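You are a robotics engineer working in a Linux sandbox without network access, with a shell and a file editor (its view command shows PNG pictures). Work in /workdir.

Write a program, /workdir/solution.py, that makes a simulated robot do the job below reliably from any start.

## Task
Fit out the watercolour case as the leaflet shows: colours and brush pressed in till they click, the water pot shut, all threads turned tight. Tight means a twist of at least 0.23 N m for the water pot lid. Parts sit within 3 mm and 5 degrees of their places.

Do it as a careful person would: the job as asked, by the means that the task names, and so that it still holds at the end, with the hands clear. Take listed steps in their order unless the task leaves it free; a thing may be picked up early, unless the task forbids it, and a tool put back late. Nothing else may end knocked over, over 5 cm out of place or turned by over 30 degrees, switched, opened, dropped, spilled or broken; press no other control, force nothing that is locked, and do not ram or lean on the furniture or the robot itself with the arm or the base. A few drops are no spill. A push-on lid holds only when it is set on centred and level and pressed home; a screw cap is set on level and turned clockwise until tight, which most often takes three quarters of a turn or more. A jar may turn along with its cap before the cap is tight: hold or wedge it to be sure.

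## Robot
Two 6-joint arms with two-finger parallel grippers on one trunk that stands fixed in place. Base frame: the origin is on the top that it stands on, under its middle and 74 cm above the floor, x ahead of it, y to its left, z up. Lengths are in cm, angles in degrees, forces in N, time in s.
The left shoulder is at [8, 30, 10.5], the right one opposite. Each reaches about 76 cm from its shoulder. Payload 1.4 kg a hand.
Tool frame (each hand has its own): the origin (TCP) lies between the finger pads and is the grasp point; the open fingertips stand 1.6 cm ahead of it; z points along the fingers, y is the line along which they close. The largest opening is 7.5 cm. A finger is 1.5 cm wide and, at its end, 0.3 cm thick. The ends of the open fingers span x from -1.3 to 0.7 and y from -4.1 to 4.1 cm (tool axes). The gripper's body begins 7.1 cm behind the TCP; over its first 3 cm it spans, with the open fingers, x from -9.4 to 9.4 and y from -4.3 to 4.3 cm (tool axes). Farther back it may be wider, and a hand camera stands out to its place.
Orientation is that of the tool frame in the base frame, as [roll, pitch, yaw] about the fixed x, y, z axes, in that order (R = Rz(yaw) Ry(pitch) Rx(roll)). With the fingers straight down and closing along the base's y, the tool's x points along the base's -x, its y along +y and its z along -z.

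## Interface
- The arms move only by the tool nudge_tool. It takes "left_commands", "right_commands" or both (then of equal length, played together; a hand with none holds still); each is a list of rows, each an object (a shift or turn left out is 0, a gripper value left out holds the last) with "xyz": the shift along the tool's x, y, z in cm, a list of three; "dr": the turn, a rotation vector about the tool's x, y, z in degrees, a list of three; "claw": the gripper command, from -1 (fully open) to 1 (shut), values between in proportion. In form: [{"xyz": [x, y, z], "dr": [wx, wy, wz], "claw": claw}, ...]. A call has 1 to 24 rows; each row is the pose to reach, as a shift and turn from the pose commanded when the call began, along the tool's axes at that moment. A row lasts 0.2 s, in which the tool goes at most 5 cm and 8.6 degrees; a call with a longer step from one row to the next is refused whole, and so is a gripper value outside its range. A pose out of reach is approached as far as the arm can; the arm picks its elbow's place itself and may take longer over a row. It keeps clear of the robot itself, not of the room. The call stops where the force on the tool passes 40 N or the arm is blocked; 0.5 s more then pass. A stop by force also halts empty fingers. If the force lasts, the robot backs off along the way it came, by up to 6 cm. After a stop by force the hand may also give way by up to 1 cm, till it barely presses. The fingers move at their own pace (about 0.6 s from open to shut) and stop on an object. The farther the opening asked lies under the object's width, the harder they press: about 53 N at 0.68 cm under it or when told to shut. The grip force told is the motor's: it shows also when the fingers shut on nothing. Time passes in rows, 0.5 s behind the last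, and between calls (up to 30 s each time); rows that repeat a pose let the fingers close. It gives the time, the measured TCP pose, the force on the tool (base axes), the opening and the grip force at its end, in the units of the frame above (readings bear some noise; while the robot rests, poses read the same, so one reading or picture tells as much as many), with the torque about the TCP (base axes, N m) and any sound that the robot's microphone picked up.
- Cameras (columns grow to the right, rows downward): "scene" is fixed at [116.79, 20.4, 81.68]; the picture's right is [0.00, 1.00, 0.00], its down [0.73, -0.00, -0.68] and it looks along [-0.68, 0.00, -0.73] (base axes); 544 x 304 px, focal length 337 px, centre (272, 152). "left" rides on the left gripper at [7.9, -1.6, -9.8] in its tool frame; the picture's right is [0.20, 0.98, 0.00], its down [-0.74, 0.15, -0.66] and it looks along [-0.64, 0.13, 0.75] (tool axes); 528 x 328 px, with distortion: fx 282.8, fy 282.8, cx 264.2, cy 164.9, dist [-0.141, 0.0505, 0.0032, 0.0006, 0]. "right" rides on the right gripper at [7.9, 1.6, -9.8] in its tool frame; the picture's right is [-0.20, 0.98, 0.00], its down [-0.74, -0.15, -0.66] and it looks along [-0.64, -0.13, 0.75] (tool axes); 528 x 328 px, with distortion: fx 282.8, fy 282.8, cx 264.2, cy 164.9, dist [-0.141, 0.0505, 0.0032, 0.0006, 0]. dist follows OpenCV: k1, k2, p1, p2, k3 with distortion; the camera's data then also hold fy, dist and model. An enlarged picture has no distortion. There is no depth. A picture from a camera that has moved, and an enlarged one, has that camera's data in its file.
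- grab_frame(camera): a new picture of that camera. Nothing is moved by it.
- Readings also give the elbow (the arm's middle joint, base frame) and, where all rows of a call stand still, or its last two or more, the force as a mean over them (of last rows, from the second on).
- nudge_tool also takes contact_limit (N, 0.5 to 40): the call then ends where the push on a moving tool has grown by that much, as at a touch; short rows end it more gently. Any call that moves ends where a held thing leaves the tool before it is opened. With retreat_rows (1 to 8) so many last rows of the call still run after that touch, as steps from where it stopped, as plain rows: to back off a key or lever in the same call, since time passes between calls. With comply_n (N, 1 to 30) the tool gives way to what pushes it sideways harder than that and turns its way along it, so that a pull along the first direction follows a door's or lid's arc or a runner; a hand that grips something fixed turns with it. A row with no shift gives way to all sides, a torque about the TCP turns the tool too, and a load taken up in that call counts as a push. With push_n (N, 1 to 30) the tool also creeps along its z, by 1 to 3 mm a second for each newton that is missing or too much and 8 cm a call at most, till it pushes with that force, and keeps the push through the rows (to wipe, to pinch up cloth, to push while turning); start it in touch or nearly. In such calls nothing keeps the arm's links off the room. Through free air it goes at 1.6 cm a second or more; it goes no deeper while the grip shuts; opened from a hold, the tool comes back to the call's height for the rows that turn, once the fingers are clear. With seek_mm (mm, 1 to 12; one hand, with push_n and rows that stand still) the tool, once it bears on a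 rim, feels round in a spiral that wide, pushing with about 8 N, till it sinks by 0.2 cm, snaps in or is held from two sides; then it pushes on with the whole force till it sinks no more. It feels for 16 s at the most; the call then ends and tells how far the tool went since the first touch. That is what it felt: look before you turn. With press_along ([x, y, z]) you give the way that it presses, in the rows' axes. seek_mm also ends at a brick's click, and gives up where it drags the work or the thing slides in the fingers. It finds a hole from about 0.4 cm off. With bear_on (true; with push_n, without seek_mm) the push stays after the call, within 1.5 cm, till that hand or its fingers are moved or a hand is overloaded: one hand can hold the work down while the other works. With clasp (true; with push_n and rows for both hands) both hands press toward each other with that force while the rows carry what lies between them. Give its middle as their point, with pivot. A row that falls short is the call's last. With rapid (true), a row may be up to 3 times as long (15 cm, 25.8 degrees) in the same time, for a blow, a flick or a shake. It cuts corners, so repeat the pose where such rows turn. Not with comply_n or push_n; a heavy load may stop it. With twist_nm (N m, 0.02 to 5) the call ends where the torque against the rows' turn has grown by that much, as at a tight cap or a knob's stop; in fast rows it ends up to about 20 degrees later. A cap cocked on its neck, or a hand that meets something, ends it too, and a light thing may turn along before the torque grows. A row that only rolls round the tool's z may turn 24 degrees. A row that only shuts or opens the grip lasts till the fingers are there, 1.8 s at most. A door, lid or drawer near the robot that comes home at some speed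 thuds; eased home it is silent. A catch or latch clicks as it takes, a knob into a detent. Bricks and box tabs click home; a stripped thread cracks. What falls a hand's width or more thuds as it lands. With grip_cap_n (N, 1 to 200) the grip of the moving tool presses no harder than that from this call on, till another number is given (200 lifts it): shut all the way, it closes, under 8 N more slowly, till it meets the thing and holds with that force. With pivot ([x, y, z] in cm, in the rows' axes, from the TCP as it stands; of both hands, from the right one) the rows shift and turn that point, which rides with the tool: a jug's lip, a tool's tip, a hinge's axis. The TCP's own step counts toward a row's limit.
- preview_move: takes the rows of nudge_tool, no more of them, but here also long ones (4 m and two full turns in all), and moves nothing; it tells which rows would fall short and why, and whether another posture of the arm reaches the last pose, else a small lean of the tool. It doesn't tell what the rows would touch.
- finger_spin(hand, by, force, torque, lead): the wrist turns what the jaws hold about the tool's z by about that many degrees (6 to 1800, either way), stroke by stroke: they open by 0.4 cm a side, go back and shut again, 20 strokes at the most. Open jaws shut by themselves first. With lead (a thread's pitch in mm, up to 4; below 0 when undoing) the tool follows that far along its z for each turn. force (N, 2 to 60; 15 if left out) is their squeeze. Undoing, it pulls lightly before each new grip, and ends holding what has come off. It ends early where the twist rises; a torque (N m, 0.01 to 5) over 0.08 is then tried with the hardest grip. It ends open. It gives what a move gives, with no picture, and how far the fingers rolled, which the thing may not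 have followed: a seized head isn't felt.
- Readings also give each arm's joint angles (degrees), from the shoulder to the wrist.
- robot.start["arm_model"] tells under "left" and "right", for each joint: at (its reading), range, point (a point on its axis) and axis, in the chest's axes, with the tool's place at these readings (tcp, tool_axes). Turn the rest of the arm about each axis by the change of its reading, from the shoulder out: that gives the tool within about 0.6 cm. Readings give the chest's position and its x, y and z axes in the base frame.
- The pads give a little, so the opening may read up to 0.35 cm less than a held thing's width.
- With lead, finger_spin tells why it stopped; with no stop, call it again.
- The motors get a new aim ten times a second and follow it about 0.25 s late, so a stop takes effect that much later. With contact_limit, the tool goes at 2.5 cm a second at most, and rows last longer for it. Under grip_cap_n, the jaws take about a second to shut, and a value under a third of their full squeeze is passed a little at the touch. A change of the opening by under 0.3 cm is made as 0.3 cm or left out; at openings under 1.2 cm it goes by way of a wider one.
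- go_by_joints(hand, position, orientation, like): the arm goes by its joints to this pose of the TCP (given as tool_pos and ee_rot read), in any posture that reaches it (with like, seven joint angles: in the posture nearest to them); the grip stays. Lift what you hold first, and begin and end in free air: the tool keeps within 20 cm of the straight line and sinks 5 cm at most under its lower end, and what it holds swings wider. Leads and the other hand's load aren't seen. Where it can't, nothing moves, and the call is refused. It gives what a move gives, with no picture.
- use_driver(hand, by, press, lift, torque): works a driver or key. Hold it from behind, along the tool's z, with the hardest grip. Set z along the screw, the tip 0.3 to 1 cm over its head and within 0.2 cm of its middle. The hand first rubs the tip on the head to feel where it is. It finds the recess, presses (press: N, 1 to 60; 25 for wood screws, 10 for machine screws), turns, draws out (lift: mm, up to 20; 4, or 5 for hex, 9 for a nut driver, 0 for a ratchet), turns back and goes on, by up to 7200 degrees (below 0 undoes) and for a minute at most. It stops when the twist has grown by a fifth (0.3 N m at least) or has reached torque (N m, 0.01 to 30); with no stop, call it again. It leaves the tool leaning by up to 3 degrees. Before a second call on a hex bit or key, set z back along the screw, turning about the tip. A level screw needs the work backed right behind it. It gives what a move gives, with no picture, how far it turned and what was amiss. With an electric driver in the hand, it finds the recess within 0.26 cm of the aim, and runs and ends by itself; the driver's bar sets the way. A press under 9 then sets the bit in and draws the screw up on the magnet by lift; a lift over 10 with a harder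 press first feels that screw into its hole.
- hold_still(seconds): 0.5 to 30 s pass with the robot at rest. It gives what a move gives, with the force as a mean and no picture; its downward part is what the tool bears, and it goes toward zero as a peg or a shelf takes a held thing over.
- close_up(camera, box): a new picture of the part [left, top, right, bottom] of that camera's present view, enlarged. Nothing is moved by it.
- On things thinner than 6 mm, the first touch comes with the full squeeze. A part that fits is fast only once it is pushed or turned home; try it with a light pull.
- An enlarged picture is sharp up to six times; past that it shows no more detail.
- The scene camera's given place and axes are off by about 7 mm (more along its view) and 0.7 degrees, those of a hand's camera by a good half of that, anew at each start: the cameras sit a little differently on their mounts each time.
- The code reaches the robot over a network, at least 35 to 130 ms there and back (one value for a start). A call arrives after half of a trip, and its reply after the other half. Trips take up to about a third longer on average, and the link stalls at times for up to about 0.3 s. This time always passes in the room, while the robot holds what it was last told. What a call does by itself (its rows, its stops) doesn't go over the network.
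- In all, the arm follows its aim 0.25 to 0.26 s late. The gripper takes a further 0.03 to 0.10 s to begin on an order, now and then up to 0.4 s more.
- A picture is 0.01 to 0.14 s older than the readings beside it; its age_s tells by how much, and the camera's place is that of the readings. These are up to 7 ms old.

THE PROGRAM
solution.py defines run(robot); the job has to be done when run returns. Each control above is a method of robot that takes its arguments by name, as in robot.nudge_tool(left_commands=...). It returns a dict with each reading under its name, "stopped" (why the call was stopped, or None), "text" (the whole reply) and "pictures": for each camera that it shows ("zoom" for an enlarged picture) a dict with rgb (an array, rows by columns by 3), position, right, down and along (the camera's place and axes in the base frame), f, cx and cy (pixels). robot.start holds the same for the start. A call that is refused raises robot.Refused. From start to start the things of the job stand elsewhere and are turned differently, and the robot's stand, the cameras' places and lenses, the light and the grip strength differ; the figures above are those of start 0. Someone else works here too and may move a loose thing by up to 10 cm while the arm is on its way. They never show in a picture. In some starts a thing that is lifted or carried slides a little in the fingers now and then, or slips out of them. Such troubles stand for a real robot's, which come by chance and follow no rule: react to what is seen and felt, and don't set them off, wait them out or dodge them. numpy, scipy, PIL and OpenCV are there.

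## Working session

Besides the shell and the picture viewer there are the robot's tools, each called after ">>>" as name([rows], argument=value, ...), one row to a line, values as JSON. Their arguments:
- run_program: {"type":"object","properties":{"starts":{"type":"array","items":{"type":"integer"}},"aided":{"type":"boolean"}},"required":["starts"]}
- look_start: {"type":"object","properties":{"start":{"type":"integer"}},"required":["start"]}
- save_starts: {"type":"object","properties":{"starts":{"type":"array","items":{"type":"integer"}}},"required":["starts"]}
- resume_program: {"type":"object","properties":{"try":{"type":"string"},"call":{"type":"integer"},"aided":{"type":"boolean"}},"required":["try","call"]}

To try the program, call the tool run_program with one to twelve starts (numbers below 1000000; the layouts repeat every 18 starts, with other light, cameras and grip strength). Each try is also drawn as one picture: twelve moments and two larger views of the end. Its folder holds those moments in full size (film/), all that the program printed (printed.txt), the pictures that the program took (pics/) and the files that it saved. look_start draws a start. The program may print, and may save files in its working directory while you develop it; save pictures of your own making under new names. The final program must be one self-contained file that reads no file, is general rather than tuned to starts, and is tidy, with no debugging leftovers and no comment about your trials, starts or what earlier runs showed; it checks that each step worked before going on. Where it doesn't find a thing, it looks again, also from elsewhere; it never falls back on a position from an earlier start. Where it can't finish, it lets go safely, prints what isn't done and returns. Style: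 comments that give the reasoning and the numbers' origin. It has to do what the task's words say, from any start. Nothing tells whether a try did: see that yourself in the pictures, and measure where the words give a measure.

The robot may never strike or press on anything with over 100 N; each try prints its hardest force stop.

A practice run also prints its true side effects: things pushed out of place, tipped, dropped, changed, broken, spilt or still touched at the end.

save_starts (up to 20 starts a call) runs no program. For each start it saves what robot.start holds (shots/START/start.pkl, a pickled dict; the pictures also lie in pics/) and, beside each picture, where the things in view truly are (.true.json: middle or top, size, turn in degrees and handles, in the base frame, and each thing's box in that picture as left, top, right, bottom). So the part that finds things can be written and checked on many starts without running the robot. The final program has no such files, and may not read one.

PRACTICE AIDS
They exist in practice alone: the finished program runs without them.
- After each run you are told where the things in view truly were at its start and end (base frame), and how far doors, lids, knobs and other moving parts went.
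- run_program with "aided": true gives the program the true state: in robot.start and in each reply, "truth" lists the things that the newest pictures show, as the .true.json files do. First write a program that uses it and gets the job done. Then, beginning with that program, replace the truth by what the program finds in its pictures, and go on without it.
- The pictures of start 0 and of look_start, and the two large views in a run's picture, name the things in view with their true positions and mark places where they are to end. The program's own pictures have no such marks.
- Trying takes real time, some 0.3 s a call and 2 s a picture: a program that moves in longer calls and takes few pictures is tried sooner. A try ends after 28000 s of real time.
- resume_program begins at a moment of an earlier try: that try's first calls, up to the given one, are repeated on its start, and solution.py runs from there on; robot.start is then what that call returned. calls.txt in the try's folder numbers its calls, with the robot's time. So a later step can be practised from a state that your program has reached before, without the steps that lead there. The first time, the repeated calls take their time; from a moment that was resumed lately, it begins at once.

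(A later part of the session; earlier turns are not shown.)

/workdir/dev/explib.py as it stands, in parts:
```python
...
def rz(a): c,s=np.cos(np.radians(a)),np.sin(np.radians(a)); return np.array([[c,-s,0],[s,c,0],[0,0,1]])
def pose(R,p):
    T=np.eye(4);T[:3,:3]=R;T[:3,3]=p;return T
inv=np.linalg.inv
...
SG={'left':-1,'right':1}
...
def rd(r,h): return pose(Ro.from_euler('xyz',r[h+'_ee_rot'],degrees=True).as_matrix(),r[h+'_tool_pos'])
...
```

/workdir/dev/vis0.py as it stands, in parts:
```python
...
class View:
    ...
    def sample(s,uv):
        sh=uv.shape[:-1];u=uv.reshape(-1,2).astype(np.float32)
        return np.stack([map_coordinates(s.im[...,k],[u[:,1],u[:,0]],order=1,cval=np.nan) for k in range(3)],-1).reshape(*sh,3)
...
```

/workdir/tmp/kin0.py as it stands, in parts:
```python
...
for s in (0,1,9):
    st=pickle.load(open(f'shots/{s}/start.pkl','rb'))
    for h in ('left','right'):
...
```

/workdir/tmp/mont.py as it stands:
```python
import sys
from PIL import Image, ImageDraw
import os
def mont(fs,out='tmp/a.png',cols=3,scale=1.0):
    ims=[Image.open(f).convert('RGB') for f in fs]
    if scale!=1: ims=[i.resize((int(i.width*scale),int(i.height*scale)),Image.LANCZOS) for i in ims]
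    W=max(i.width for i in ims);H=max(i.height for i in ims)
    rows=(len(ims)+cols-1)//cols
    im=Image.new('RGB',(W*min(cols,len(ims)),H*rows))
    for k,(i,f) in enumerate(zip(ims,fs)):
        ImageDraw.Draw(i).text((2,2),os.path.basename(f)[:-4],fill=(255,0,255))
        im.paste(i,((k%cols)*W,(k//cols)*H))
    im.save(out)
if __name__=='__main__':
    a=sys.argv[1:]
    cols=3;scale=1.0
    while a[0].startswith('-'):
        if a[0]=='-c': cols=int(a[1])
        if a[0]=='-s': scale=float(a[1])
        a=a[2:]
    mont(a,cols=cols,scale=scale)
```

```bash
cd /workdir; d=$(ls -d runs/* | tail -1); head -9 $d/printed.txt; python3 tmp/mont.py -c 3 $(ls $d/pics/*.png | tail -n +4 | head -12)
```

```text
w t 2.5 err [-0.1  -0.29  0.41 -1.51 -0.61 -0.81] q [-30.5  46.3  48.8  83.6   0.9  -9.7] F [-8.4, 4.7, -3.2] w 7.49 0.0
w t 3.8 err [-0.08 -0.33  0.41 -1.35 -0.78 -0.71] q [-30.5  46.3  48.8  83.5   0.8  -9.9] F [-5.0, 2.2, -1.3] w 3.04 0.0
w t 4.8 err [-0.05 -0.34  0.56 -1.35 -0.78 -0.71] q [-30.5  46.5  48.1  84.    0.8  -9.9] F [-9.1, 5.3, -3.4] w 0.0 38.3
0 [-0.09 -0.34  1.16 -0.91 -0.49 -1.2 ] [ 0.3   1.1   0.87 -1.22 -0.71 -0.9 ] [-0.8, -0.9, 2.0] [0.0, 0.1, -0.07] []
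-1 [-0.03 -0.34  0.37 -1.01 -0.69 -1.21] [ 0.26  1.36  0.94 -1.34 -0.75 -0.94] [0.4, -1.1, 1.7] [-0.03, 0.07, -0.07] []
-2 [ 0.   -0.35 -0.61 -1.01 -0.79 -1.21] [ 0.27  1.49  0.79 -1.22 -0.72 -0.93] [0.1, 0.4, 1.8] [0.0, 0.1, -0.05] []
-3 [ 0.04 -0.36 -0.71 -1.01 -0.89 -1.21] [ 0.28  2.04  1.96 -2.84 -0.69 -0.92] [3.2, -1.7, 8.6] [0.08, 0.11, -0.07] []
-4 [ 0.04 -0.36 -0.76 -1.11 -0.99 -1.11] [ 0.25  2.81  2.86 -4.39 -0.75 -0.86] [5.4, -1.8, 16.1] [0.15, 0.12, -0.1] []
-5 [ 0.03 -0.34 -0.78 -1.21 -1.29 -1.11] [ 0.22  3.91  3.32 -5.63 -0.76 -0.88] [3.8, -1.2, 18.1] [0.12, 0.18, -0.09] []
```

View /workdir/tmp/a.png

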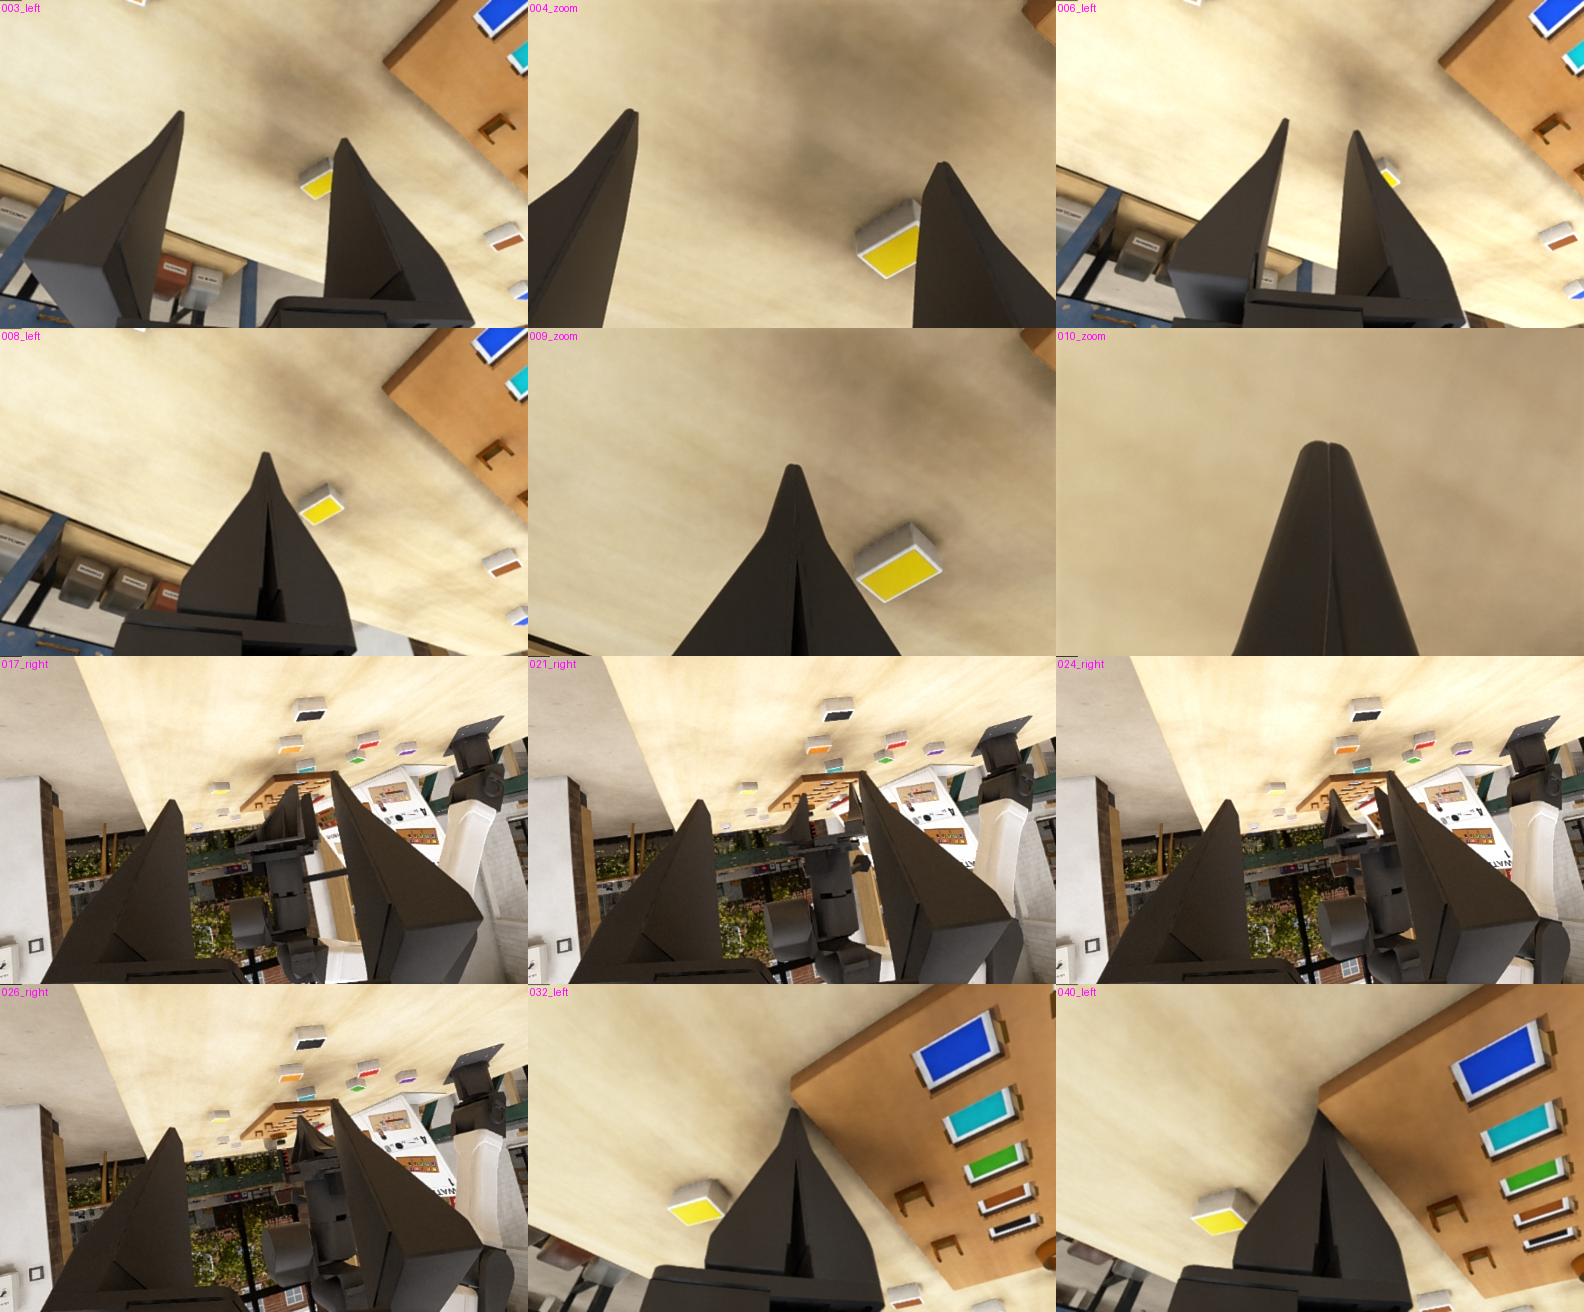

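```bash
cd /workdir; cat > tmp/f1.py <<'E'
from dev.vis0 import *
import glob
def tips(v,h,guess):
    out=[]
    for u in guess:
        X,Y=np.meshgrid(np.arange(-22,22,.25),np.arange(-22,30,.25))
        g=v.sample(np.stack([X+u[0],Y+u[1]],-1)).max(2)
        t,_=cv2.threshold(g.astype(np.uint8),0,1,cv2.THRESH_OTSU)
        n,lab,st,_=cv2.connectedComponentsWithStats((g<t).astype(np.uint8))
        k=np.bincount(lab[-1],minlength=n)[1:].argmax()+1
        m=lab==k;top=Y[m].min()
        if top<-20 or (m&(Y<top+6)).sum()/16>50: return None
        sel=m&(Y<top+1.5);out.append(u+[X[sel].mean(),top])
    return np.array(out)
res={'left':[],'right':[]}
for f in sorted(glob.glob('shots/*/start.pkl')):
    st=pickle.load(open(f,'rb'))
    for h in res:
        v=View(st['pictures'][h]);M=inv(v.T)@rd(st,h)
        M[:3,3]=-M[:3,:3]@[7.85,1.6*SG[h],-9.82 if h=='left' else -9.68]
        w=st[h+'_gripper_width']/2+.07
        P=np.array([[0,-w,1.6],[0,w,1.6]]);uv=tips(v,h,v.pix(ap(M,P)))
        if uv is None: continue
        r=least_squares(lambda x:(v.pix(ap(M,P+x))-uv).ravel(),np.zeros(3))
        if np.abs(r.fun).max()<2: res[h].append(np.r_[r.x,r.fun[1]])
for h in res: a=np.array(res[h]);print(h,len(a),a.mean(0),a.std(0))
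L=[l for l in pickle.load(open('runs/009_start0/log.pkl','rb')) if l[0]=='pic']
vo,vm,vc=View(L[0][4]),View(L[2][4]),View(L[3][4]);M=inv(vo.T)@rd(L[0][3],'left');print(inv(M)[:3,3])
P=np.array([[0,-3.815,1.6],[0,3.815,1.6]]);uv=tips(vo,'left',vo.pix(ap(M,P)));r=least_squares(lambda x:(vo.pix(ap(M,P+x))-uv).ravel(),np.zeros(3));print(r.x,r.fun)
M=M@pose(np.eye(3),r.x)
for l in L[:4]: print(inv(inv(View(l[4]).T)@rd(l[3],'left'))[:3,3])
def tri(uo,um,s):
    f=lambda x:np.r_[vo.pix(ap(M,[x[0],s*(3.745+x[1]),x[2]]))-uo,vo.pix(ap(M,[x[0],s*(1.52+x[1]),x[2]]))-um]
    r=least_squares(f,[0,1,-2]);print(r.x,r.fun)
tri([181,110.5],[230,118.5],-1);tri([344.5,138],[300,130],1);tri([26,257],[113,272],-1);tri([104,264],[196,280],-1);tri([446,263],[392,253],1);tri([403,272],[335,266],1);tri([149,150],[206,159],-1)
for l in L[-2:]:
    print(rd(l[3],'left')[:3,3])
o=[l for l in pickle.load(open('runs/009_start0/log.pkl','rb')) if l[0]=='other']
ims=[]
for l,oo in zip([l for l in L if l[6]=='right'],o):
    v=View(l[4]);Mo=inv(v.T)@oo[1];u=v.pix(ap(Mo,[-2,0,-10]));k=3
    im=cv2.warpAffine((255*(v.im/255)**.5).astype(np.uint8),np.array([[k,0,200-k*u[0]],[0,k,300-k*u[1]]]),(400,620),flags=cv2.INTER_CUBIC)
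    for z in range(0,-26,-5):
        for x in range(-10,11,5):
            p=(v.pix(ap(Mo,[x,0,z] if len(ims)==0 else [0,x,z]))-u)*k+[200,300];cv2.drawMarker(im,tuple(int(a) for a in p),(0,255,255) if x else (255,0,0),0,7)
    ims.append(im)
wr(np.hstack(ims))
E
./py tmp/f1.py
```

```text
left 10 [ 0.77  0.08 -0.23  0.01] [0.32 0.24 0.37 0.33]
right 13 [ 0.81 -0.02 -0.24  0.07] [0.31 0.3  0.46 0.31]
[ 7.79 -1.58 -9.8 ]
[ 1.02 -0.09 -0.65] [ 0.12 -0.74 -0.15  0.8 ]
[ 7.79 -1.58 -9.8 ]
[ 7.79 -1.58 -9.8 ]
[ 7.8  -1.55 -9.82]
[ 7.81 -1.55 -9.8 ]
[-0.19  0.06  1.83] [ 0.01 -0.06 -0.01  0.06]
[-0.08  0.16  1.74] [-0.03  0.13  0.02 -0.13]
[-0.37  2.38 -5.78] [-0.17  1.32  0.19 -1.36]
[ 0.13  0.25 -5.93] [-0.26  1.83  0.22 -1.88]
[-0.39  2.84 -4.32] [ 0.23 -2.7  -0.23  2.55]
[ 0.05  0.46 -5.15] [ 0.02 -0.3  -0.03  0.29]
[-0.56  0.72 -0.75] [-0.01  0.09  0.01 -0.09]
[43.97 15.66  2.57]
[43.97 15.66  1.27]
```

View /workdir/tmp/a.png

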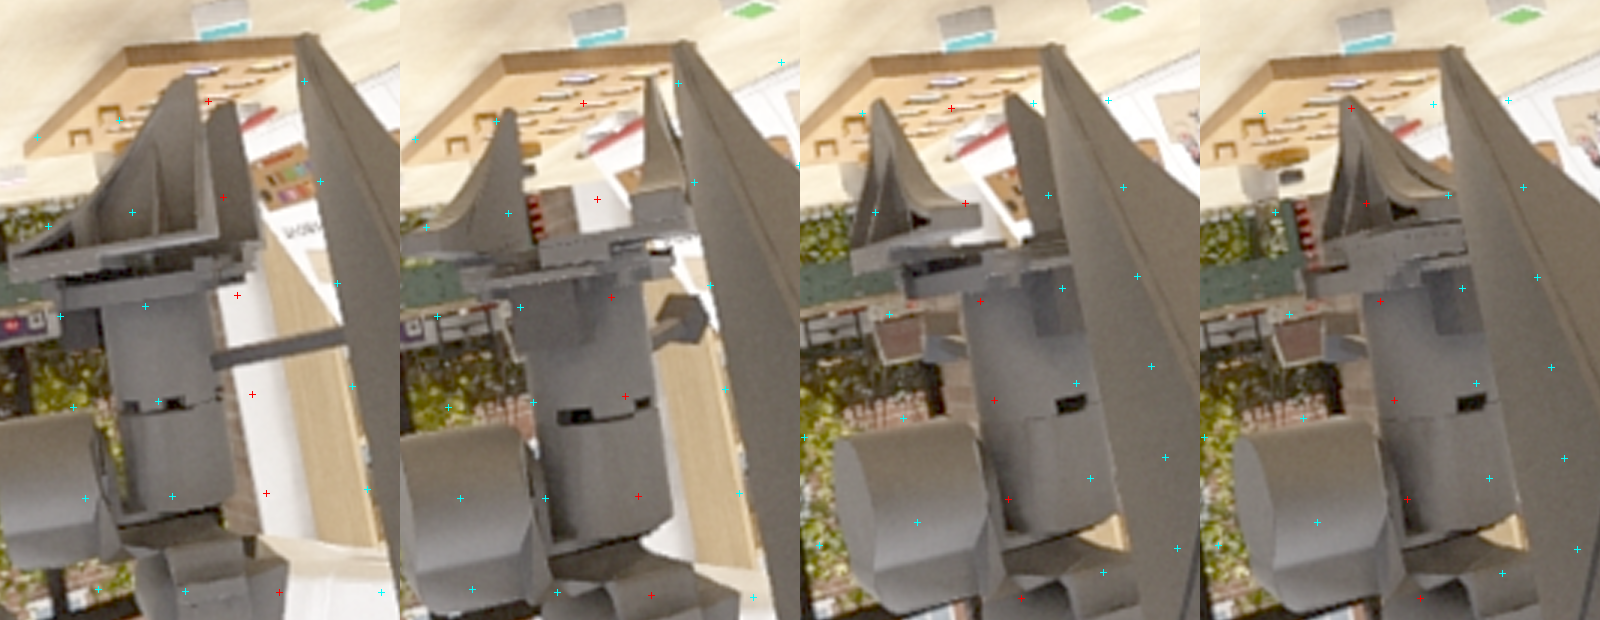

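```bash
cd /workdir; ls; ls dev tmp runs shots; cat dev/explib.py
```

```text
dev
pics
py
runs
shots
solution.py
start0
tmp
dev:
e1.py
e2.py
e3.py
explib.py
vis0.py

runs:
002_start0
003_start9
004_start0
005_start0
006_start0
006_start5
008_start9
009_start0

shots:
0
1
10
11
12
13
14
15
16
17
18
19
2
24
25
27
3
4
5
6
7
8
9

tmp:
a.png
ba.pkl
f1.py
fits.pkl
g1.py
g2.py
g3.py
g4.py
g5.py
k1.py
k2.py
kin0.py
m0.png
m1.png
mont.py
reach.py
import numpy as np, pickle, cv2, time
from scipy.spatial.transform import Rotation as Ro
np.set_printoptions(precision=2,suppress=True,linewidth=170)
def rx(a): c,s=np.cos(np.radians(a)),np.sin(np.radians(a)); return np.array([[1,0,0],[0,c,-s],[0,s,c]])
def ry(a): c,s=np.cos(np.radians(a)),np.sin(np.radians(a)); return np.array([[c,0,s],[0,1,0],[-s,0,c]])
def rz(a): c,s=np.cos(np.radians(a)),np.sin(np.radians(a)); return np.array([[c,-s,0],[s,c,0],[0,0,1]])
def pose(R,p):
    T=np.eye(4);T[:3,:3]=R;T[:3,3]=p;return T
inv=np.linalg.inv
R0=np.diag([-1.,1,-1])
SG={'left':-1,'right':1}
LO=np.array([-148,-88,13.8,-88,-88,-118.]);HI=np.array([148,118,175,88,88,118.])
def fk(h,q):
    Z=rz(q[0]);S=np.array([6,-30*SG[h],10.5])+Z@[2,0,0]
    E=S+Z@ry(q[1])@[0,0,26.4];Wr=E+Z@ry(q[1]+q[2]-90)@[24.5,0,6]
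    A=Z@ry(q[1]+q[2]+q[3]-180);W=Wr+A@[0,0,-7.4]
    R=A@rx(-q[4])@R0@rz(q[5])
    return pose(R,W+R@[4.4,0,16.625])
def ik(h,T):
    R=T[:3,:3];W=T[:3,3]-R@[4.4,0,16.625]-[6,-30*SG[h],10.5]
    az=np.degrees(np.arctan2(W[1],W[0]))
    a,b,c=Ro.from_matrix(rz(-az)@R@R0).as_euler('YXZ',degrees=True)
    w=rz(-az)@W-[2,0,0]-ry(a)@[0,0,-7.4]
    d=np.hypot(w[0],w[2]);L1,L2=26.4,np.hypot(24.5,6)
    ce=(d*d-L1*L1-L2*L2)/(2*L1*L2)
    if abs(ce)>1: return None
    e=np.arccos(ce)
    sh=np.degrees(np.arctan2(w[0],w[2])-np.arctan2(L2*np.sin(e),L1+L2*np.cos(e)))
    el=np.degrees(e+np.arctan2(6,24.5))
    return np.array([az,sh,el,a+180-sh-el,-b,-c])
def ok(q,m=0): return q is not None and (q>=LO+m).all() and (q<=HI-m).all()
def tool(p,yaw,tilt=0):
    "yaw: azimuth of tool -x; tilt: fingers lean toward that azimuth"
    return pose(rz(yaw)@ry(-tilt)@R0,p)
def rd(r,h): return pose(Ro.from_euler('xyz',r[h+'_ee_rot'],degrees=True).as_matrix(),r[h+'_tool_pos'])
def jq(r,h):
    j=r[h+'_joint angles'];s=SG[h]
    return np.array([s*j[0],j[1],j[3],j[4],s*(j[5]-90),s*j[6]])
def dif(A,B):
    "B-A in base axes"
    return np.r_[B[:3,3]-A[:3,3],Ro.from_matrix(B[:3,:3]@A[:3,:3].T).as_rotvec(degrees=True)]
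def interp(A,B,t):
    d=dif(A,B);return pose(Ro.from_rotvec(d[3:]*t,degrees=True).as_matrix()@A[:3,:3],A[:3,3]+d[:3]*t)
LOG=[]
class Arm:
    def __init__(s,robot,h):
        s.robot=robot;s.h=h;s.r=robot.start;s.cmd=rd(s.r,h)
    @property
    def T(s): return rd(s.r,s.h)
    def rows(s,Ts,claw=None,**kw):
        for i in range(0,len(Ts),24):
            rows=[]
            for T in Ts[i:i+24]:
                D=inv(s.cmd)@T
                row={'xyz':[float(x) for x in D[:3,3]],'dr':[float(x) for x in Ro.from_matrix(D[:3,:3]).as_rotvec(degrees=True)]}
                if claw is not None: row['claw']=float(claw)
                rows.append(row)
            s.r=s.robot.nudge_tool(**{s.h+'_commands':rows},**kw)
            s.cmd=Ts[i:i+24][-1]
            LOG.append(('move',s.h,s.cmd,{k:v for k,v in s.r.items() if k!='pictures'}))
            if s.r['stopped']:
                print('STOP',s.r['stopped'])
                if 'now the measured' in s.r['text']: s.cmd=s.T
                break
        return s.r
    def line(s,T,step=3.,turn=6.,hold=0,**kw):
        d=dif(s.cmd,T);n=int(max(np.linalg.norm(d[:3])/step,np.linalg.norm(d[3:])/turn))+1
        return s.rows([interp(s.cmd,T,(i+1)/n) for i in range(n)]+[T]*hold,**kw)
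    def joint(s,T,**kw):
        qa,qb=ik(s.h,s.cmd),ik(s.h,T)
        assert ok(qb),qb
        n=1
        while True:
            Ts=[fk(s.h,qa+(qb-qa)*i/n) for i in range(n+1)]
            ds=[dif(a,b) for a,b in zip(Ts,Ts[1:])]
            if max(max(np.linalg.norm(d[:3])/4,np.linalg.norm(d[3:])/7.5) for d in ds)<=1: break
            n+=1
        return s.rows(Ts[1:],**kw)
    def gbj(s,T):
        s.r=s.robot.go_by_joints(hand=s.h,position=[float(x) for x in T[:3,3]],orientation=[float(x) for x in Ro.from_matrix(T[:3,:3]).as_euler('xyz',degrees=True)])
        s.cmd=T
    def claw(s,w,**kw):
        return s.rows([s.cmd],claw=1-2*w/7.5,**kw)
    def show(s,t=''):
        print(t,'t',s.r['t'],'err',dif(s.cmd,s.T),'q',jq(s.r,s.h),'F',s.r[s.h+'_wrist_force'],'w',s.r[s.h+'_gripper_width'],s.r[s.h+'_finger_force'])
    def pic(s,box=None,cam=None):
        cam=cam or s.h
        r=s.robot.grab_frame(camera=cam) if box is None else s.robot.close_up(camera=cam,box=box)
        p=r['pictures'][cam if box is None else 'zoom']
        LOG.append(('pic',s.h,s.cmd,{k:v for k,v in s.r.items() if k!='pictures'},p,r.get('truth'),cam))
        return p
    def extra(s):
        return [l for l in s.r['text'].split('\n') if not l.startswith(('left_','right_','chest','t:','left joints','right joints'))]
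def save(): pickle.dump(LOG,open('log.pkl','wb'))
```

```bash
cd /workdir; cat dev/vis0.py; cat tmp/g2.py; cat tmp/f1.py; cat py; cat tmp/mont.py
```

```text
from dev.explib import *
from scipy.ndimage import map_coordinates, gaussian_filter1d
from scipy.optimize import least_squares
class View:
    def __init__(s,p):
        s.rgb=np.asarray(p['rgb']);s.im=s.rgb.astype(np.float32)
        R=np.array([p['right'],p['down'],p['along']]).T;u,_,v=np.linalg.svd(R)
        s.T=pose(u@v,p['position']);s.f=np.array([p['f'],p.get('fy',p['f'])]);s.c=np.array([p['cx'],p['cy']])
        s.dist=np.array(p.get('dist',[0]*5),float)
    def pix(s,P):
        x,y=P[...,0]/P[...,2],P[...,1]/P[...,2];r=x*x+y*y;k1,k2,p1,p2,k3=s.dist
        g=1+r*(k1+r*(k2+r*k3))
        return np.stack([x*g+2*p1*x*y+p2*(r+2*x*x),y*g+p1*(r+2*y*y)+2*p2*x*y],-1)*s.f+s.c-0.5
    def sample(s,uv):
        sh=uv.shape[:-1];u=uv.reshape(-1,2).astype(np.float32)
        return np.stack([map_coordinates(s.im[...,k],[u[:,1],u[:,0]],order=1,cval=np.nan) for k in range(3)],-1).reshape(*sh,3)
def ap(T,P): return np.asarray(P)@T[:3,:3].T+T[:3,3]
def twist(x): return pose(Ro.from_rotvec(x[3:6],degrees=True).as_matrix(),x[:3])
def topview(v,M,z,x0,x1,y0,y1,res=40,grid=True):
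    X,Y=np.meshgrid(np.arange(x0,x1,1/res)+.5/res,np.arange(y1,y0,-1/res)-.5/res)
    im=np.nan_to_num(v.sample(v.pix(ap(M,np.stack([X,Y,X*0+z],-1))))).astype(np.uint8).copy()
    if grid:
        for x in range(int(np.ceil(x0)),int(x1)+1):
            for y in range(int(np.ceil(y0)),int(y1)+1):
                cv2.drawMarker(im,(int((x-x0)*res),int((y1-y)*res)),(0,255,255) if x%5 or y%5 else (255,0,255),cv2.MARKER_CROSS,5)
            cv2.putText(im,str(x),(int((x-x0)*res)-5,12),0,.4,(0,0,255))
        for y in range(int(np.ceil(y0)),int(y1)+1): cv2.putText(im,str(y),(0,int((y1-y)*res)+4),0,.4,(0,0,255))
    return im
def wr(im,f='tmp/a.png'): cv2.imwrite(f,np.ascontiguousarray(im[...,::-1]))
from dev.vis0 import *
import sys
NAMES='yellow orange red pink purple blue teal green brown black'.split()
REF=np.array([[250,235,30],[250,150,20],[225,30,25],[250,160,215],[120,45,175],[30,80,225],[15,190,195],[65,170,35],[150,75,25],[28,28,30]],float)
def wells(px=3.9,py=5.2): return np.array([[-3.2+(i%5-2)*px,2+(0.5-i//5)*py,0] for i in range(10)])
def rect(a,b,n=(5,7),frac=.8):
    P=[];N=[]
    for s in (-1,1):
        for t in np.linspace(-frac,frac,n[1]): P.append([s*a/2,t*b/2,0]);N.append([s,0,0])
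        for t in np.linspace(-frac,frac,n[0]): P.append([t*a/2,s*b/2,0]);N.append([0,s,0])
    return np.array(P,float),np.array(N,float)
def normals(v,M,P,Tn,N):
    u=v.pix(ap(M,P));t=v.pix(ap(M,P+.01*Tn))-u;o=v.pix(ap(M,P+.01*N))-u
    n=np.c_[-t[:,1],t[:,0]];n/=np.linalg.norm(n,axis=1)[:,None];n*=np.sign((n*o).sum(1))[:,None]
    return u,n
def search(v,u,n,rng,col=None):
    s=np.arange(-rng-2,rng+2.01,.5)
    pr=v.sample(u[:,None]+n[:,None]*s[None,:,None])
    g=gaussian_filter1d(pr,1.5,axis=1,order=1)*2
    if col is None: e=np.linalg.norm(g,axis=2)
    else:
        d=250-col;d/=np.linalg.norm(d,axis=1)[:,None];e=(g*d[:,None]).sum(2)
    e=np.nan_to_num(e);k=e[:,4:-4].argmax(1)+4;i=np.arange(len(u))
    a,b,c=e[i,k-1],e[i,k],e[i,k+1];den=a-2*b+c
    off=s[k]+.5*np.clip(.5*(a-c)/np.where(den<-1e-6,den,-1),-1,1)
    good=(b>(3 if col is None else 12))&(b>=a)&(b>=c)
    if col is not None:
        ins=pr[i,np.maximum(k-5,0)];out=pr[i,np.minimum(k+4,len(s)-1)]
        good&=(np.linalg.norm(ins-col,axis=1)<80)&(out.min(1)>130)
    return u+n*off[:,None],good
def labels(g):
    P,N=rect(g['a'],g['b']);W=wells(g['px'],g['py'])
    return (W[:,None]+P).reshape(-1,3)+[0,0,g['zl']],np.tile(N,(10,1)),np.repeat(REF,len(P),0)
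def init(v,M,g):
    W=wells()+[0,0,g['zl']];best=None
    P=(W[:,None]+np.array([[0,0,0],[.6,1,0],[-.6,1,0],[.6,-1,0],[-.6,-1,0]])).reshape(-1,3);col=np.repeat(REF,5,0)
    G=np.array([[x,y,0] for x in np.arange(-3,3,.15) for y in np.arange(-3,3,.15)])
    for yaw in range(-8,9,2):
        im=v.sample(v.pix(ap(M,(P@rz(yaw).T)[None]+G[:,None])))
        sc=np.nansum(np.exp(-(np.linalg.norm(im-col,axis=2)/50)**2),1);k=sc.argmax()
        if best is None or sc[k]>best[0]: best=(sc[k],pose(rz(yaw),G[k]))
    return M@best[1]
def fit(v,M,g):
    P,N,col=labels(g);z=v.f[0]/283
    for rng in (8,5,3,2):
        u,n=normals(v,M,P,np.cross([0,0,1],N),N);m,good=search(v,u,n,rng*z,col)
        f=lambda x:((v.pix(ap(M@twist(x),P[good]))-m[good])*n[good]).sum(1)
        r=least_squares(f,np.zeros(6),loss='cauchy',f_scale=rng/6);M=M@twist(r.x)
    return M,m,n,good,r.fun
if __name__=='__main__':
    g=dict(a=1.6,b=2.6,px=3.9,py=5.2,zl=1.0)
    out={}
    for run,C in (('006_start0',pose(rz(45),[46.6,30.1,0])),('006_start5',pose(rz(40),[48.5,29.7,0]))):
        L=pickle.load(open(f'runs/{run}/log.pkl','rb'))
        P=[l for l in L if l[0]=='pic' and l[6]=='left'];res=[]
        for l in P:
            v=View(l[4]);M=init(v,inv(v.T)@C,g);M,m,n,good,fun=fit(v,M,g)
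            res.append((l,M,m,n,good))
            T=rd(l[3],'left');Tt=C@inv(M)@inv(v.T)@T
            print(len(res),good.sum(),'%.2f'%np.median(np.abs(fun)),dif(T,Tt),jq(l[3],'left'))
        out[run]=res
    pickle.dump(out,open('tmp/fits.pkl','wb'))
from dev.vis0 import *
import glob
def tips(v,h,guess):
    out=[]
    for u in guess:
        X,Y=np.meshgrid(np.arange(-22,22,.25),np.arange(-22,30,.25))
        g=v.sample(np.stack([X+u[0],Y+u[1]],-1)).max(2)
        t,_=cv2.threshold(g.astype(np.uint8),0,1,cv2.THRESH_OTSU)
        n,lab,st,_=cv2.connectedComponentsWithStats((g<t).astype(np.uint8))
        k=np.bincount(lab[-1],minlength=n)[1:].argmax()+1
        m=lab==k;top=Y[m].min()
        if top<-20 or (m&(Y<top+6)).sum()/16>50: return None
        sel=m&(Y<top+1.5);out.append(u+[X[sel].mean(),top])
    return np.array(out)
res={'left':[],'right':[]}
for f in sorted(glob.glob('shots/*/start.pkl')):
    st=pickle.load(open(f,'rb'))
    for h in res:
        v=View(st['pictures'][h]);M=inv(v.T)@rd(st,h)
        M[:3,3]=-M[:3,:3]@[7.85,1.6*SG[h],-9.82 if h=='left' else -9.68]
        w=st[h+'_gripper_width']/2+.07
        P=np.array([[0,-w,1.6],[0,w,1.6]]);uv=tips(v,h,v.pix(ap(M,P)))
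        if uv is None: continue
        r=least_squares(lambda x:(v.pix(ap(M,P+x))-uv).ravel(),np.zeros(3))
        if np.abs(r.fun).max()<2: res[h].append(np.r_[r.x,r.fun[1]])
for h in res: a=np.array(res[h]);print(h,len(a),a.mean(0),a.std(0))
L=[l for l in pickle.load(open('runs/009_start0/log.pkl','rb')) if l[0]=='pic']
vo,vm,vc=View(L[0][4]),View(L[2][4]),View(L[3][4]);M=inv(vo.T)@rd(L[0][3],'left');print(inv(M)[:3,3])
P=np.array([[0,-3.815,1.6],[0,3.815,1.6]]);uv=tips(vo,'left',vo.pix(ap(M,P)));r=least_squares(lambda x:(vo.pix(ap(M,P+x))-uv).ravel(),np.zeros(3));print(r.x,r.fun)
M=M@pose(np.eye(3),r.x)
for l in L[:4]: print(inv(inv(View(l[4]).T)@rd(l[3],'left'))[:3,3])
def tri(uo,um,s):
    f=lambda x:np.r_[vo.pix(ap(M,[x[0],s*(3.745+x[1]),x[2]]))-uo,vo.pix(ap(M,[x[0],s*(1.52+x[1]),x[2]]))-um]
    r=least_squares(f,[0,1,-2]);print(r.x,r.fun)
tri([181,110.5],[230,118.5],-1);tri([344.5,138],[300,130],1);tri([26,257],[113,272],-1);tri([104,264],[196,280],-1);tri([446,263],[392,253],1);tri([403,272],[335,266],1);tri([149,150],[206,159],-1)
for l in L[-2:]:
    print(rd(l[3],'left')[:3,3])
o=[l for l in pickle.load(open('runs/009_start0/log.pkl','rb')) if l[0]=='other']
ims=[]
for l,oo in zip([l for l in L if l[6]=='right'],o):
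    v=View(l[4]);Mo=inv(v.T)@oo[1];u=v.pix(ap(Mo,[-2,0,-10]));k=3
    im=cv2.warpAffine((255*(v.im/255)**.5).astype(np.uint8),np.array([[k,0,200-k*u[0]],[0,k,300-k*u[1]]]),(400,620),flags=cv2.INTER_CUBIC)
    for z in range(0,-26,-5):
        for x in range(-10,11,5):
            p=(v.pix(ap(Mo,[x,0,z] if len(ims)==0 else [0,x,z]))-u)*k+[200,300];cv2.drawMarker(im,tuple(int(a) for a in p),(0,255,255) if x else (255,0,0),0,7)
    ims.append(im)
wr(np.hstack(ims))
#!/bin/bash
rm -f /workdir/tmp/a.png
PYTHONPATH=/workdir:$PYTHONPATH exec python3 "$@"
import sys
from PIL import Image, ImageDraw
import os
def mont(fs,out='tmp/a.png',cols=3,scale=1.0):
    ims=[Image.open(f).convert('RGB') for f in fs]
    if scale!=1: ims=[i.resize((int(i.width*scale),int(i.height*scale)),Image.LANCZOS) for i in ims]
    W=max(i.width for i in ims);H=max(i.height for i in ims)
    rows=(len(ims)+cols-1)//cols
    im=Image.new('RGB',(W*min(cols,len(ims)),H*rows))
    for k,(i,f) in enumerate(zip(ims,fs)):
        ImageDraw.Draw(i).text((2,2),os.path.basename(f)[:-4],fill=(255,0,255))
        im.paste(i,((k%cols)*W,(k//cols)*H))
    im.save(out)
if __name__=='__main__':
    a=sys.argv[1:]
    cols=3;scale=1.0
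    while a[0].startswith('-'):
        if a[0]=='-c': cols=int(a[1])
        if a[0]=='-s': scale=float(a[1])
        a=a[2:]
    mont(a,cols=cols,scale=scale)
```

View /workdir/start0/pics/000_scene.png

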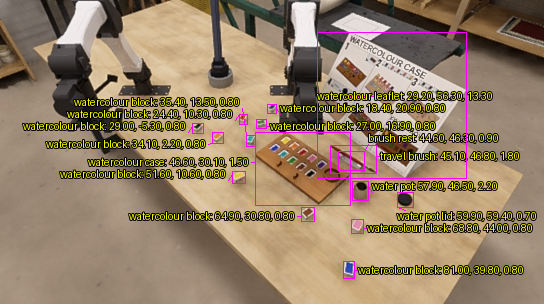

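```bash
cd /workdir; cat shots/0/pics/*scene*.true.json | head -c 2500; ls shots/0 shots/0/pics; cat dev/e3.py; ls runs/009_start0; cat runs/009_start0/calls.txt | head -20
```

```text
{"time_s": 0.0, "things": [{"name": "watercolour case", "centre": [46.6, 30.1, 1.5], "size": [27.0, 15.0, 3.0], "yaw": 45.0, "tilt": 0, "foot_top_z": [0.0, 3.0], "box": [255, 132, 350, 205]}, {"name": "water pot", "centre": [57.9, 46.5, 2.2], "size": [4.0, 4.0, 4.4], "yaw": 51.0, "tilt": 0, "foot_top_z": [0.0, 4.4], "box": [352, 181, 368, 200]}, {"name": "watercolour block", "centre": [51.6, 10.6, 0.8], "size": [2.2, 3.2, 1.6], "yaw": 32.0, "tilt": 0, "foot_top_z": [0.0, 1.6], "box": [232, 171, 245, 183]}, {"name": "watercolour block", "centre": [34.1, 2.2, 0.8], "size": [2.2, 3.2, 1.6], "yaw": 56.0, "tilt": 0, "foot_top_z": [0.0, 1.6], "box": [212, 132, 223, 143]}, {"name": "watercolour block", "centre": [24.4, 10.3, 0.8], "size": [2.2, 3.2, 1.6], "yaw": 75.0, "tilt": 0, "foot_top_z": [0.0, 1.6], "box": [239, 114, 247, 124]}, {"name": "watercolour block", "centre": [68.8, 44.0, 0.8], "size": [2.2, 3.2, 1.6], "yaw": 57.0, "tilt": 0, "foot_top_z": [0.0, 1.6], "box": [351, 219, 363, 233]}, {"name": "watercolour block", "centre": [18.4, 20.9, 0.8], "size": [2.2, 3.2, 1.6], "yaw": 61.0, "tilt": 0, "foot_top_z": [0.0, 1.6], "box": [267, 104, 276, 113]}, {"name": "watercolour block", "centre": [81.0, 39.8, 0.8], "size": [2.2, 3.2, 1.6], "yaw": 73.0, "tilt": 0, "foot_top_z": [0.0, 1.6], "box": [343, 261, 354, 278]}, {"name": "watercolour block", "centre": [35.4, 13.5, 0.8], "size": [2.2, 3.2, 1.6], "yaw": 72.0, "tilt": 0, "foot_top_z": [0.0, 1.6], "box": [246, 135, 255, 146]}, {"name": "watercolour block", "centre": [27.0, 16.9, 0.8], "size": [2.2, 3.2, 1.6], "yaw": 21.0, "tilt": 0, "foot_top_z":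 [0.0, 1.6], "box": [256, 119, 266, 128]}, {"name": "watercolour block", "centre": [64.9, 30.8, 0.8], "size": [2.2, 3.2, 1.6], "yaw": 37.0, "tilt": 0, "foot_top_z": [0.0, 1.6], "box": [301, 207, 314, 221]}, {"name": "watercolour block", "centre": [29.0, -5.3, 0.8], "size": [2.2, 3.2, 1.6], "yaw": 57.0, "tilt": 0, "foot_top_z": [0.0, 1.6], "box": [192, 123, 203, 133]}, {"name": "water pot lid", "centre": [59.9, 59.4, 0.7], "size": [4.2, 4.2, 1.4], "yaw": -116.0, "tilt": 0, "foot_top_z": [0.0, 1.4], "box": [397, 192, 413, 207]}, {"name": "travel brush", "centre": [45.1, 46.8, 1.8], "size": [17.3, 1.2, 1.2], "yaw": 47.0, "tilt": 0, "foot_top_z": [1.2, 2.4], "box": [330, 145, 376, 173]}, {"name": "brush rest", "centre": [44.6, 46.3, 0.9], "size": [8.2, 2.4, 1.7], "yaw": 47.0, "tilt": 0, "foot_top_z": [0.0, 1.7], "box": [338, 151, 364, 170]}, {"name": "watercolour leaflet", "cshots/0:
pics
start.pkl

shots/0/pics:
000_left.json
000_left.png
000_left.true.json
000_right.json
000_right.png
000_right.true.json
000_scene.json
000_scene.png
000_scene.true.json
def run(robot):
    a=Arm(robot,'left');b=Arm(robot,'right')
    a.joint(tool([42,8,8],-20,0))
    for w in (7.5,3.0,0):
        a.claw(w);a.show('w');a.pic()
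        if w!=3: a.pic([130,90,400,190])
    a.pic([220,105,310,160])
    # the hand from three sides, seen by the other hand
    b.joint(tool([30,-22,14],75,45));a.claw(7.5)
    for yaw in (0,-90,-135):
        a.joint(tool([36,8,8],yaw,0));a.rows([a.cmd]*2);p=b.pic()
        LOG.append(('other',a.T,a.r['left_gripper_width']))
    a.claw(0);b.pic();LOG.append(('other',a.T,0))
    # stiffness: press the shut fingers on the table
    T=tool([44,16,2.2],0,0);a.joint(tool([44,16,6],0,0));a.line(T)
    for dz in (0,-1,-2,-3,-4,-5,-6,-7,-8,-6,-4,-2,0,2):
        U=T.copy();U[2,3]+=dz;a.rows([U]*3);print(dz,dif(T,a.T),ik('left',a.cmd)-ik('left',a.T),a.r['left_wrist_force'],a.r['left_moment'],a.extra())
        if dz in (-1,-7): a.pic()
    a.line(tool([44,16,8],0,0))
    # pulses
    q0=ik('left',a.cmd);D=[.5,1.7,1.1,1.4,1.3,1.]
    for j in range(5):
        out=[]
        for k in (1.3,1.3,1.6,2,-1.3,-1.3,-1.6,-2):
            q=ik('left',a.T);c=q.copy();c[j]+=k*D[j];a.rows([fk('left',c),fk('left',q)]);out.append((k,round((ik('left',a.T)-q)[j],2)))
        print(j,' '.join(f'{x}:{y}' for x,y in out))
    save()
calls.txt
film
film.png
log.pkl
pics
printed.txt
solution.py
1 1.8 s nudge_tool
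2 2.5 s nudge_tool
3 2.6 s grab_frame
4 2.6 s close_up
5 3.8 s nudge_tool
6 3.9 s grab_frame
7 4.8 s nudge_tool
8 4.9 s grab_frame
9 5.0 s close_up
10 5.0 s close_up
11 8.0 s nudge_tool
12 9.4 s nudge_tool
13 10.5 s nudge_tool
14 11.5 s nudge_tool
15 11.5 s grab_frame
16 14.7 s nudge_tool
17 15.7 s nudge_tool
18 15.7 s grab_frame
19 17.7 s nudge_tool
20 18.7 s nudge_tool
```

```bash
cd /workdir; python3 -c "import matplotlib; print(matplotlib.__version__)"; python3 -c "import scipy, numpy, cv2, sys; print(scipy.__version__, numpy.__version__, cv2.__version__, sys.version)"; which gcc g++ cc; pip list 2>/dev/null | head -60
```

```text
1.16.1 2.3.5 4.12.0 3.13.15 (main, Aug  5 2026, 12:25:43) [GCC 15.3.0]Traceback (most recent call last):
  File "<string>", line 1, in <module>
    import matplotlib; print(matplotlib.__version__)
    ^^^^^^^^^^^^^^^^^
ModuleNotFoundError: No module named 'matplotlib'
which: no gcc in (/usr/local/sbin:/usr/local/bin:/usr/sbin:/usr/bin:/sbin:/bin)
which: no g++ in (/usr/local/sbin:/usr/local/bin:/usr/sbin:/usr/bin:/sbin:/bin)
which: no cc in (/usr/local/sbin:/usr/local/bin:/usr/sbin:/usr/bin:/sbin:/bin)
```

```bash
cd /workdir; cat > tmp/lay.py <<'E'
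import json,glob,numpy as np,cv2,sys,pickle
from dev.explib import *
def things(s):
    d={}
    for c in ('scene','left','right'):
        for t in json.load(open(f'shots/{s}/pics/000_{c}.true.json'))['things']:
            d[(t['name'],tuple(t['centre']))]=t
    return list(d.values())
if __name__=='__main__':
  ims=[]
  for s in [int(a) for a in sys.argv[1:]]:
    k=3.2;im=np.full((int(125*k),int(165*k),3),255,np.uint8)
    P=lambda p:(int((p[1]+82)*k),int((p[0]+25)*k))
    for h in (-30,30):
        cv2.circle(im,P((6,h)),int(5*k),(0,0,0),-1)
        for r in (46,60,66): cv2.circle(im,P((6,h)),int(r*k),(210,210,210),1)
    cv2.circle(im,P((-1,0)),int(4.5*k),(0,0,0),-1)
    T=things(s)
    for t in T:
        a,b=t['size'][:2];c=np.array(t['centre'][:2]);R=rz(t.get('yaw',0))[:2,:2]
        pts=np.array([P(c+R@[x*a/2,y*b/2]) for x,y in ((-1,-1),(1,-1),(1,1),(-1,1))])
        col={'watercolour block':(0,0,255),'water pot':(255,0,0),'water pot lid':(0,0,0),'watercolour case':(0,80,160),'watercolour leaflet':(0,160,0)}.get(t['name'],(160,0,160))
        cv2.polylines(im,[pts],True,col,1)
        if t['name']=='watercolour case': cv2.circle(im,P(c+R@[10.1,2.6]),int(2.4*k),col,1)
    st=pickle.load(open(f'shots/{s}/start.pkl','rb'))
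    for h in ('left','right'): cv2.drawMarker(im,P(st[h+'_tool_pos']),(0,160,255),0,10,2)
    cv2.putText(im,f"{s} n={len(T)}",(3,15),0,.5,(0,0,0));cv2.rectangle(im,(0,0),im.shape[1::-1],(0,0,0))
    ims.append(im)
  cv2.imwrite('tmp/a.png',np.vstack([np.hstack(ims[i:i+3]) for i in range(0,len(ims),3)]))
E
./py tmp/lay.py 0 1 2 3 4 5 6 7 8; cp tmp/a.png tmp/m0.png; ./py tmp/lay.py 9 10 11 12 13 14 15 16 17; cp tmp/a.png tmp/m1.png
```

```text
Traceback (most recent call last):
  File "/workdir/tmp/lay.py", line 20, in <module>
    a,b=t['size'][:2];c=np.array(t['centre'][:2]);R=rz(t.get('yaw',0))[:2,:2]
        ~^^^^^^^^
KeyError: 'size'
cp: cannot stat 'tmp/a.png': No such file or directory
Traceback (most recent call last):
  File "/workdir/tmp/lay.py", line 20, in <module>
    a,b=t['size'][:2];c=np.array(t['centre'][:2]);R=rz(t.get('yaw',0))[:2,:2]
        ~^^^^^^^^
KeyError: 'size'
cp: cannot stat 'tmp/a.png': No such file or directory
```

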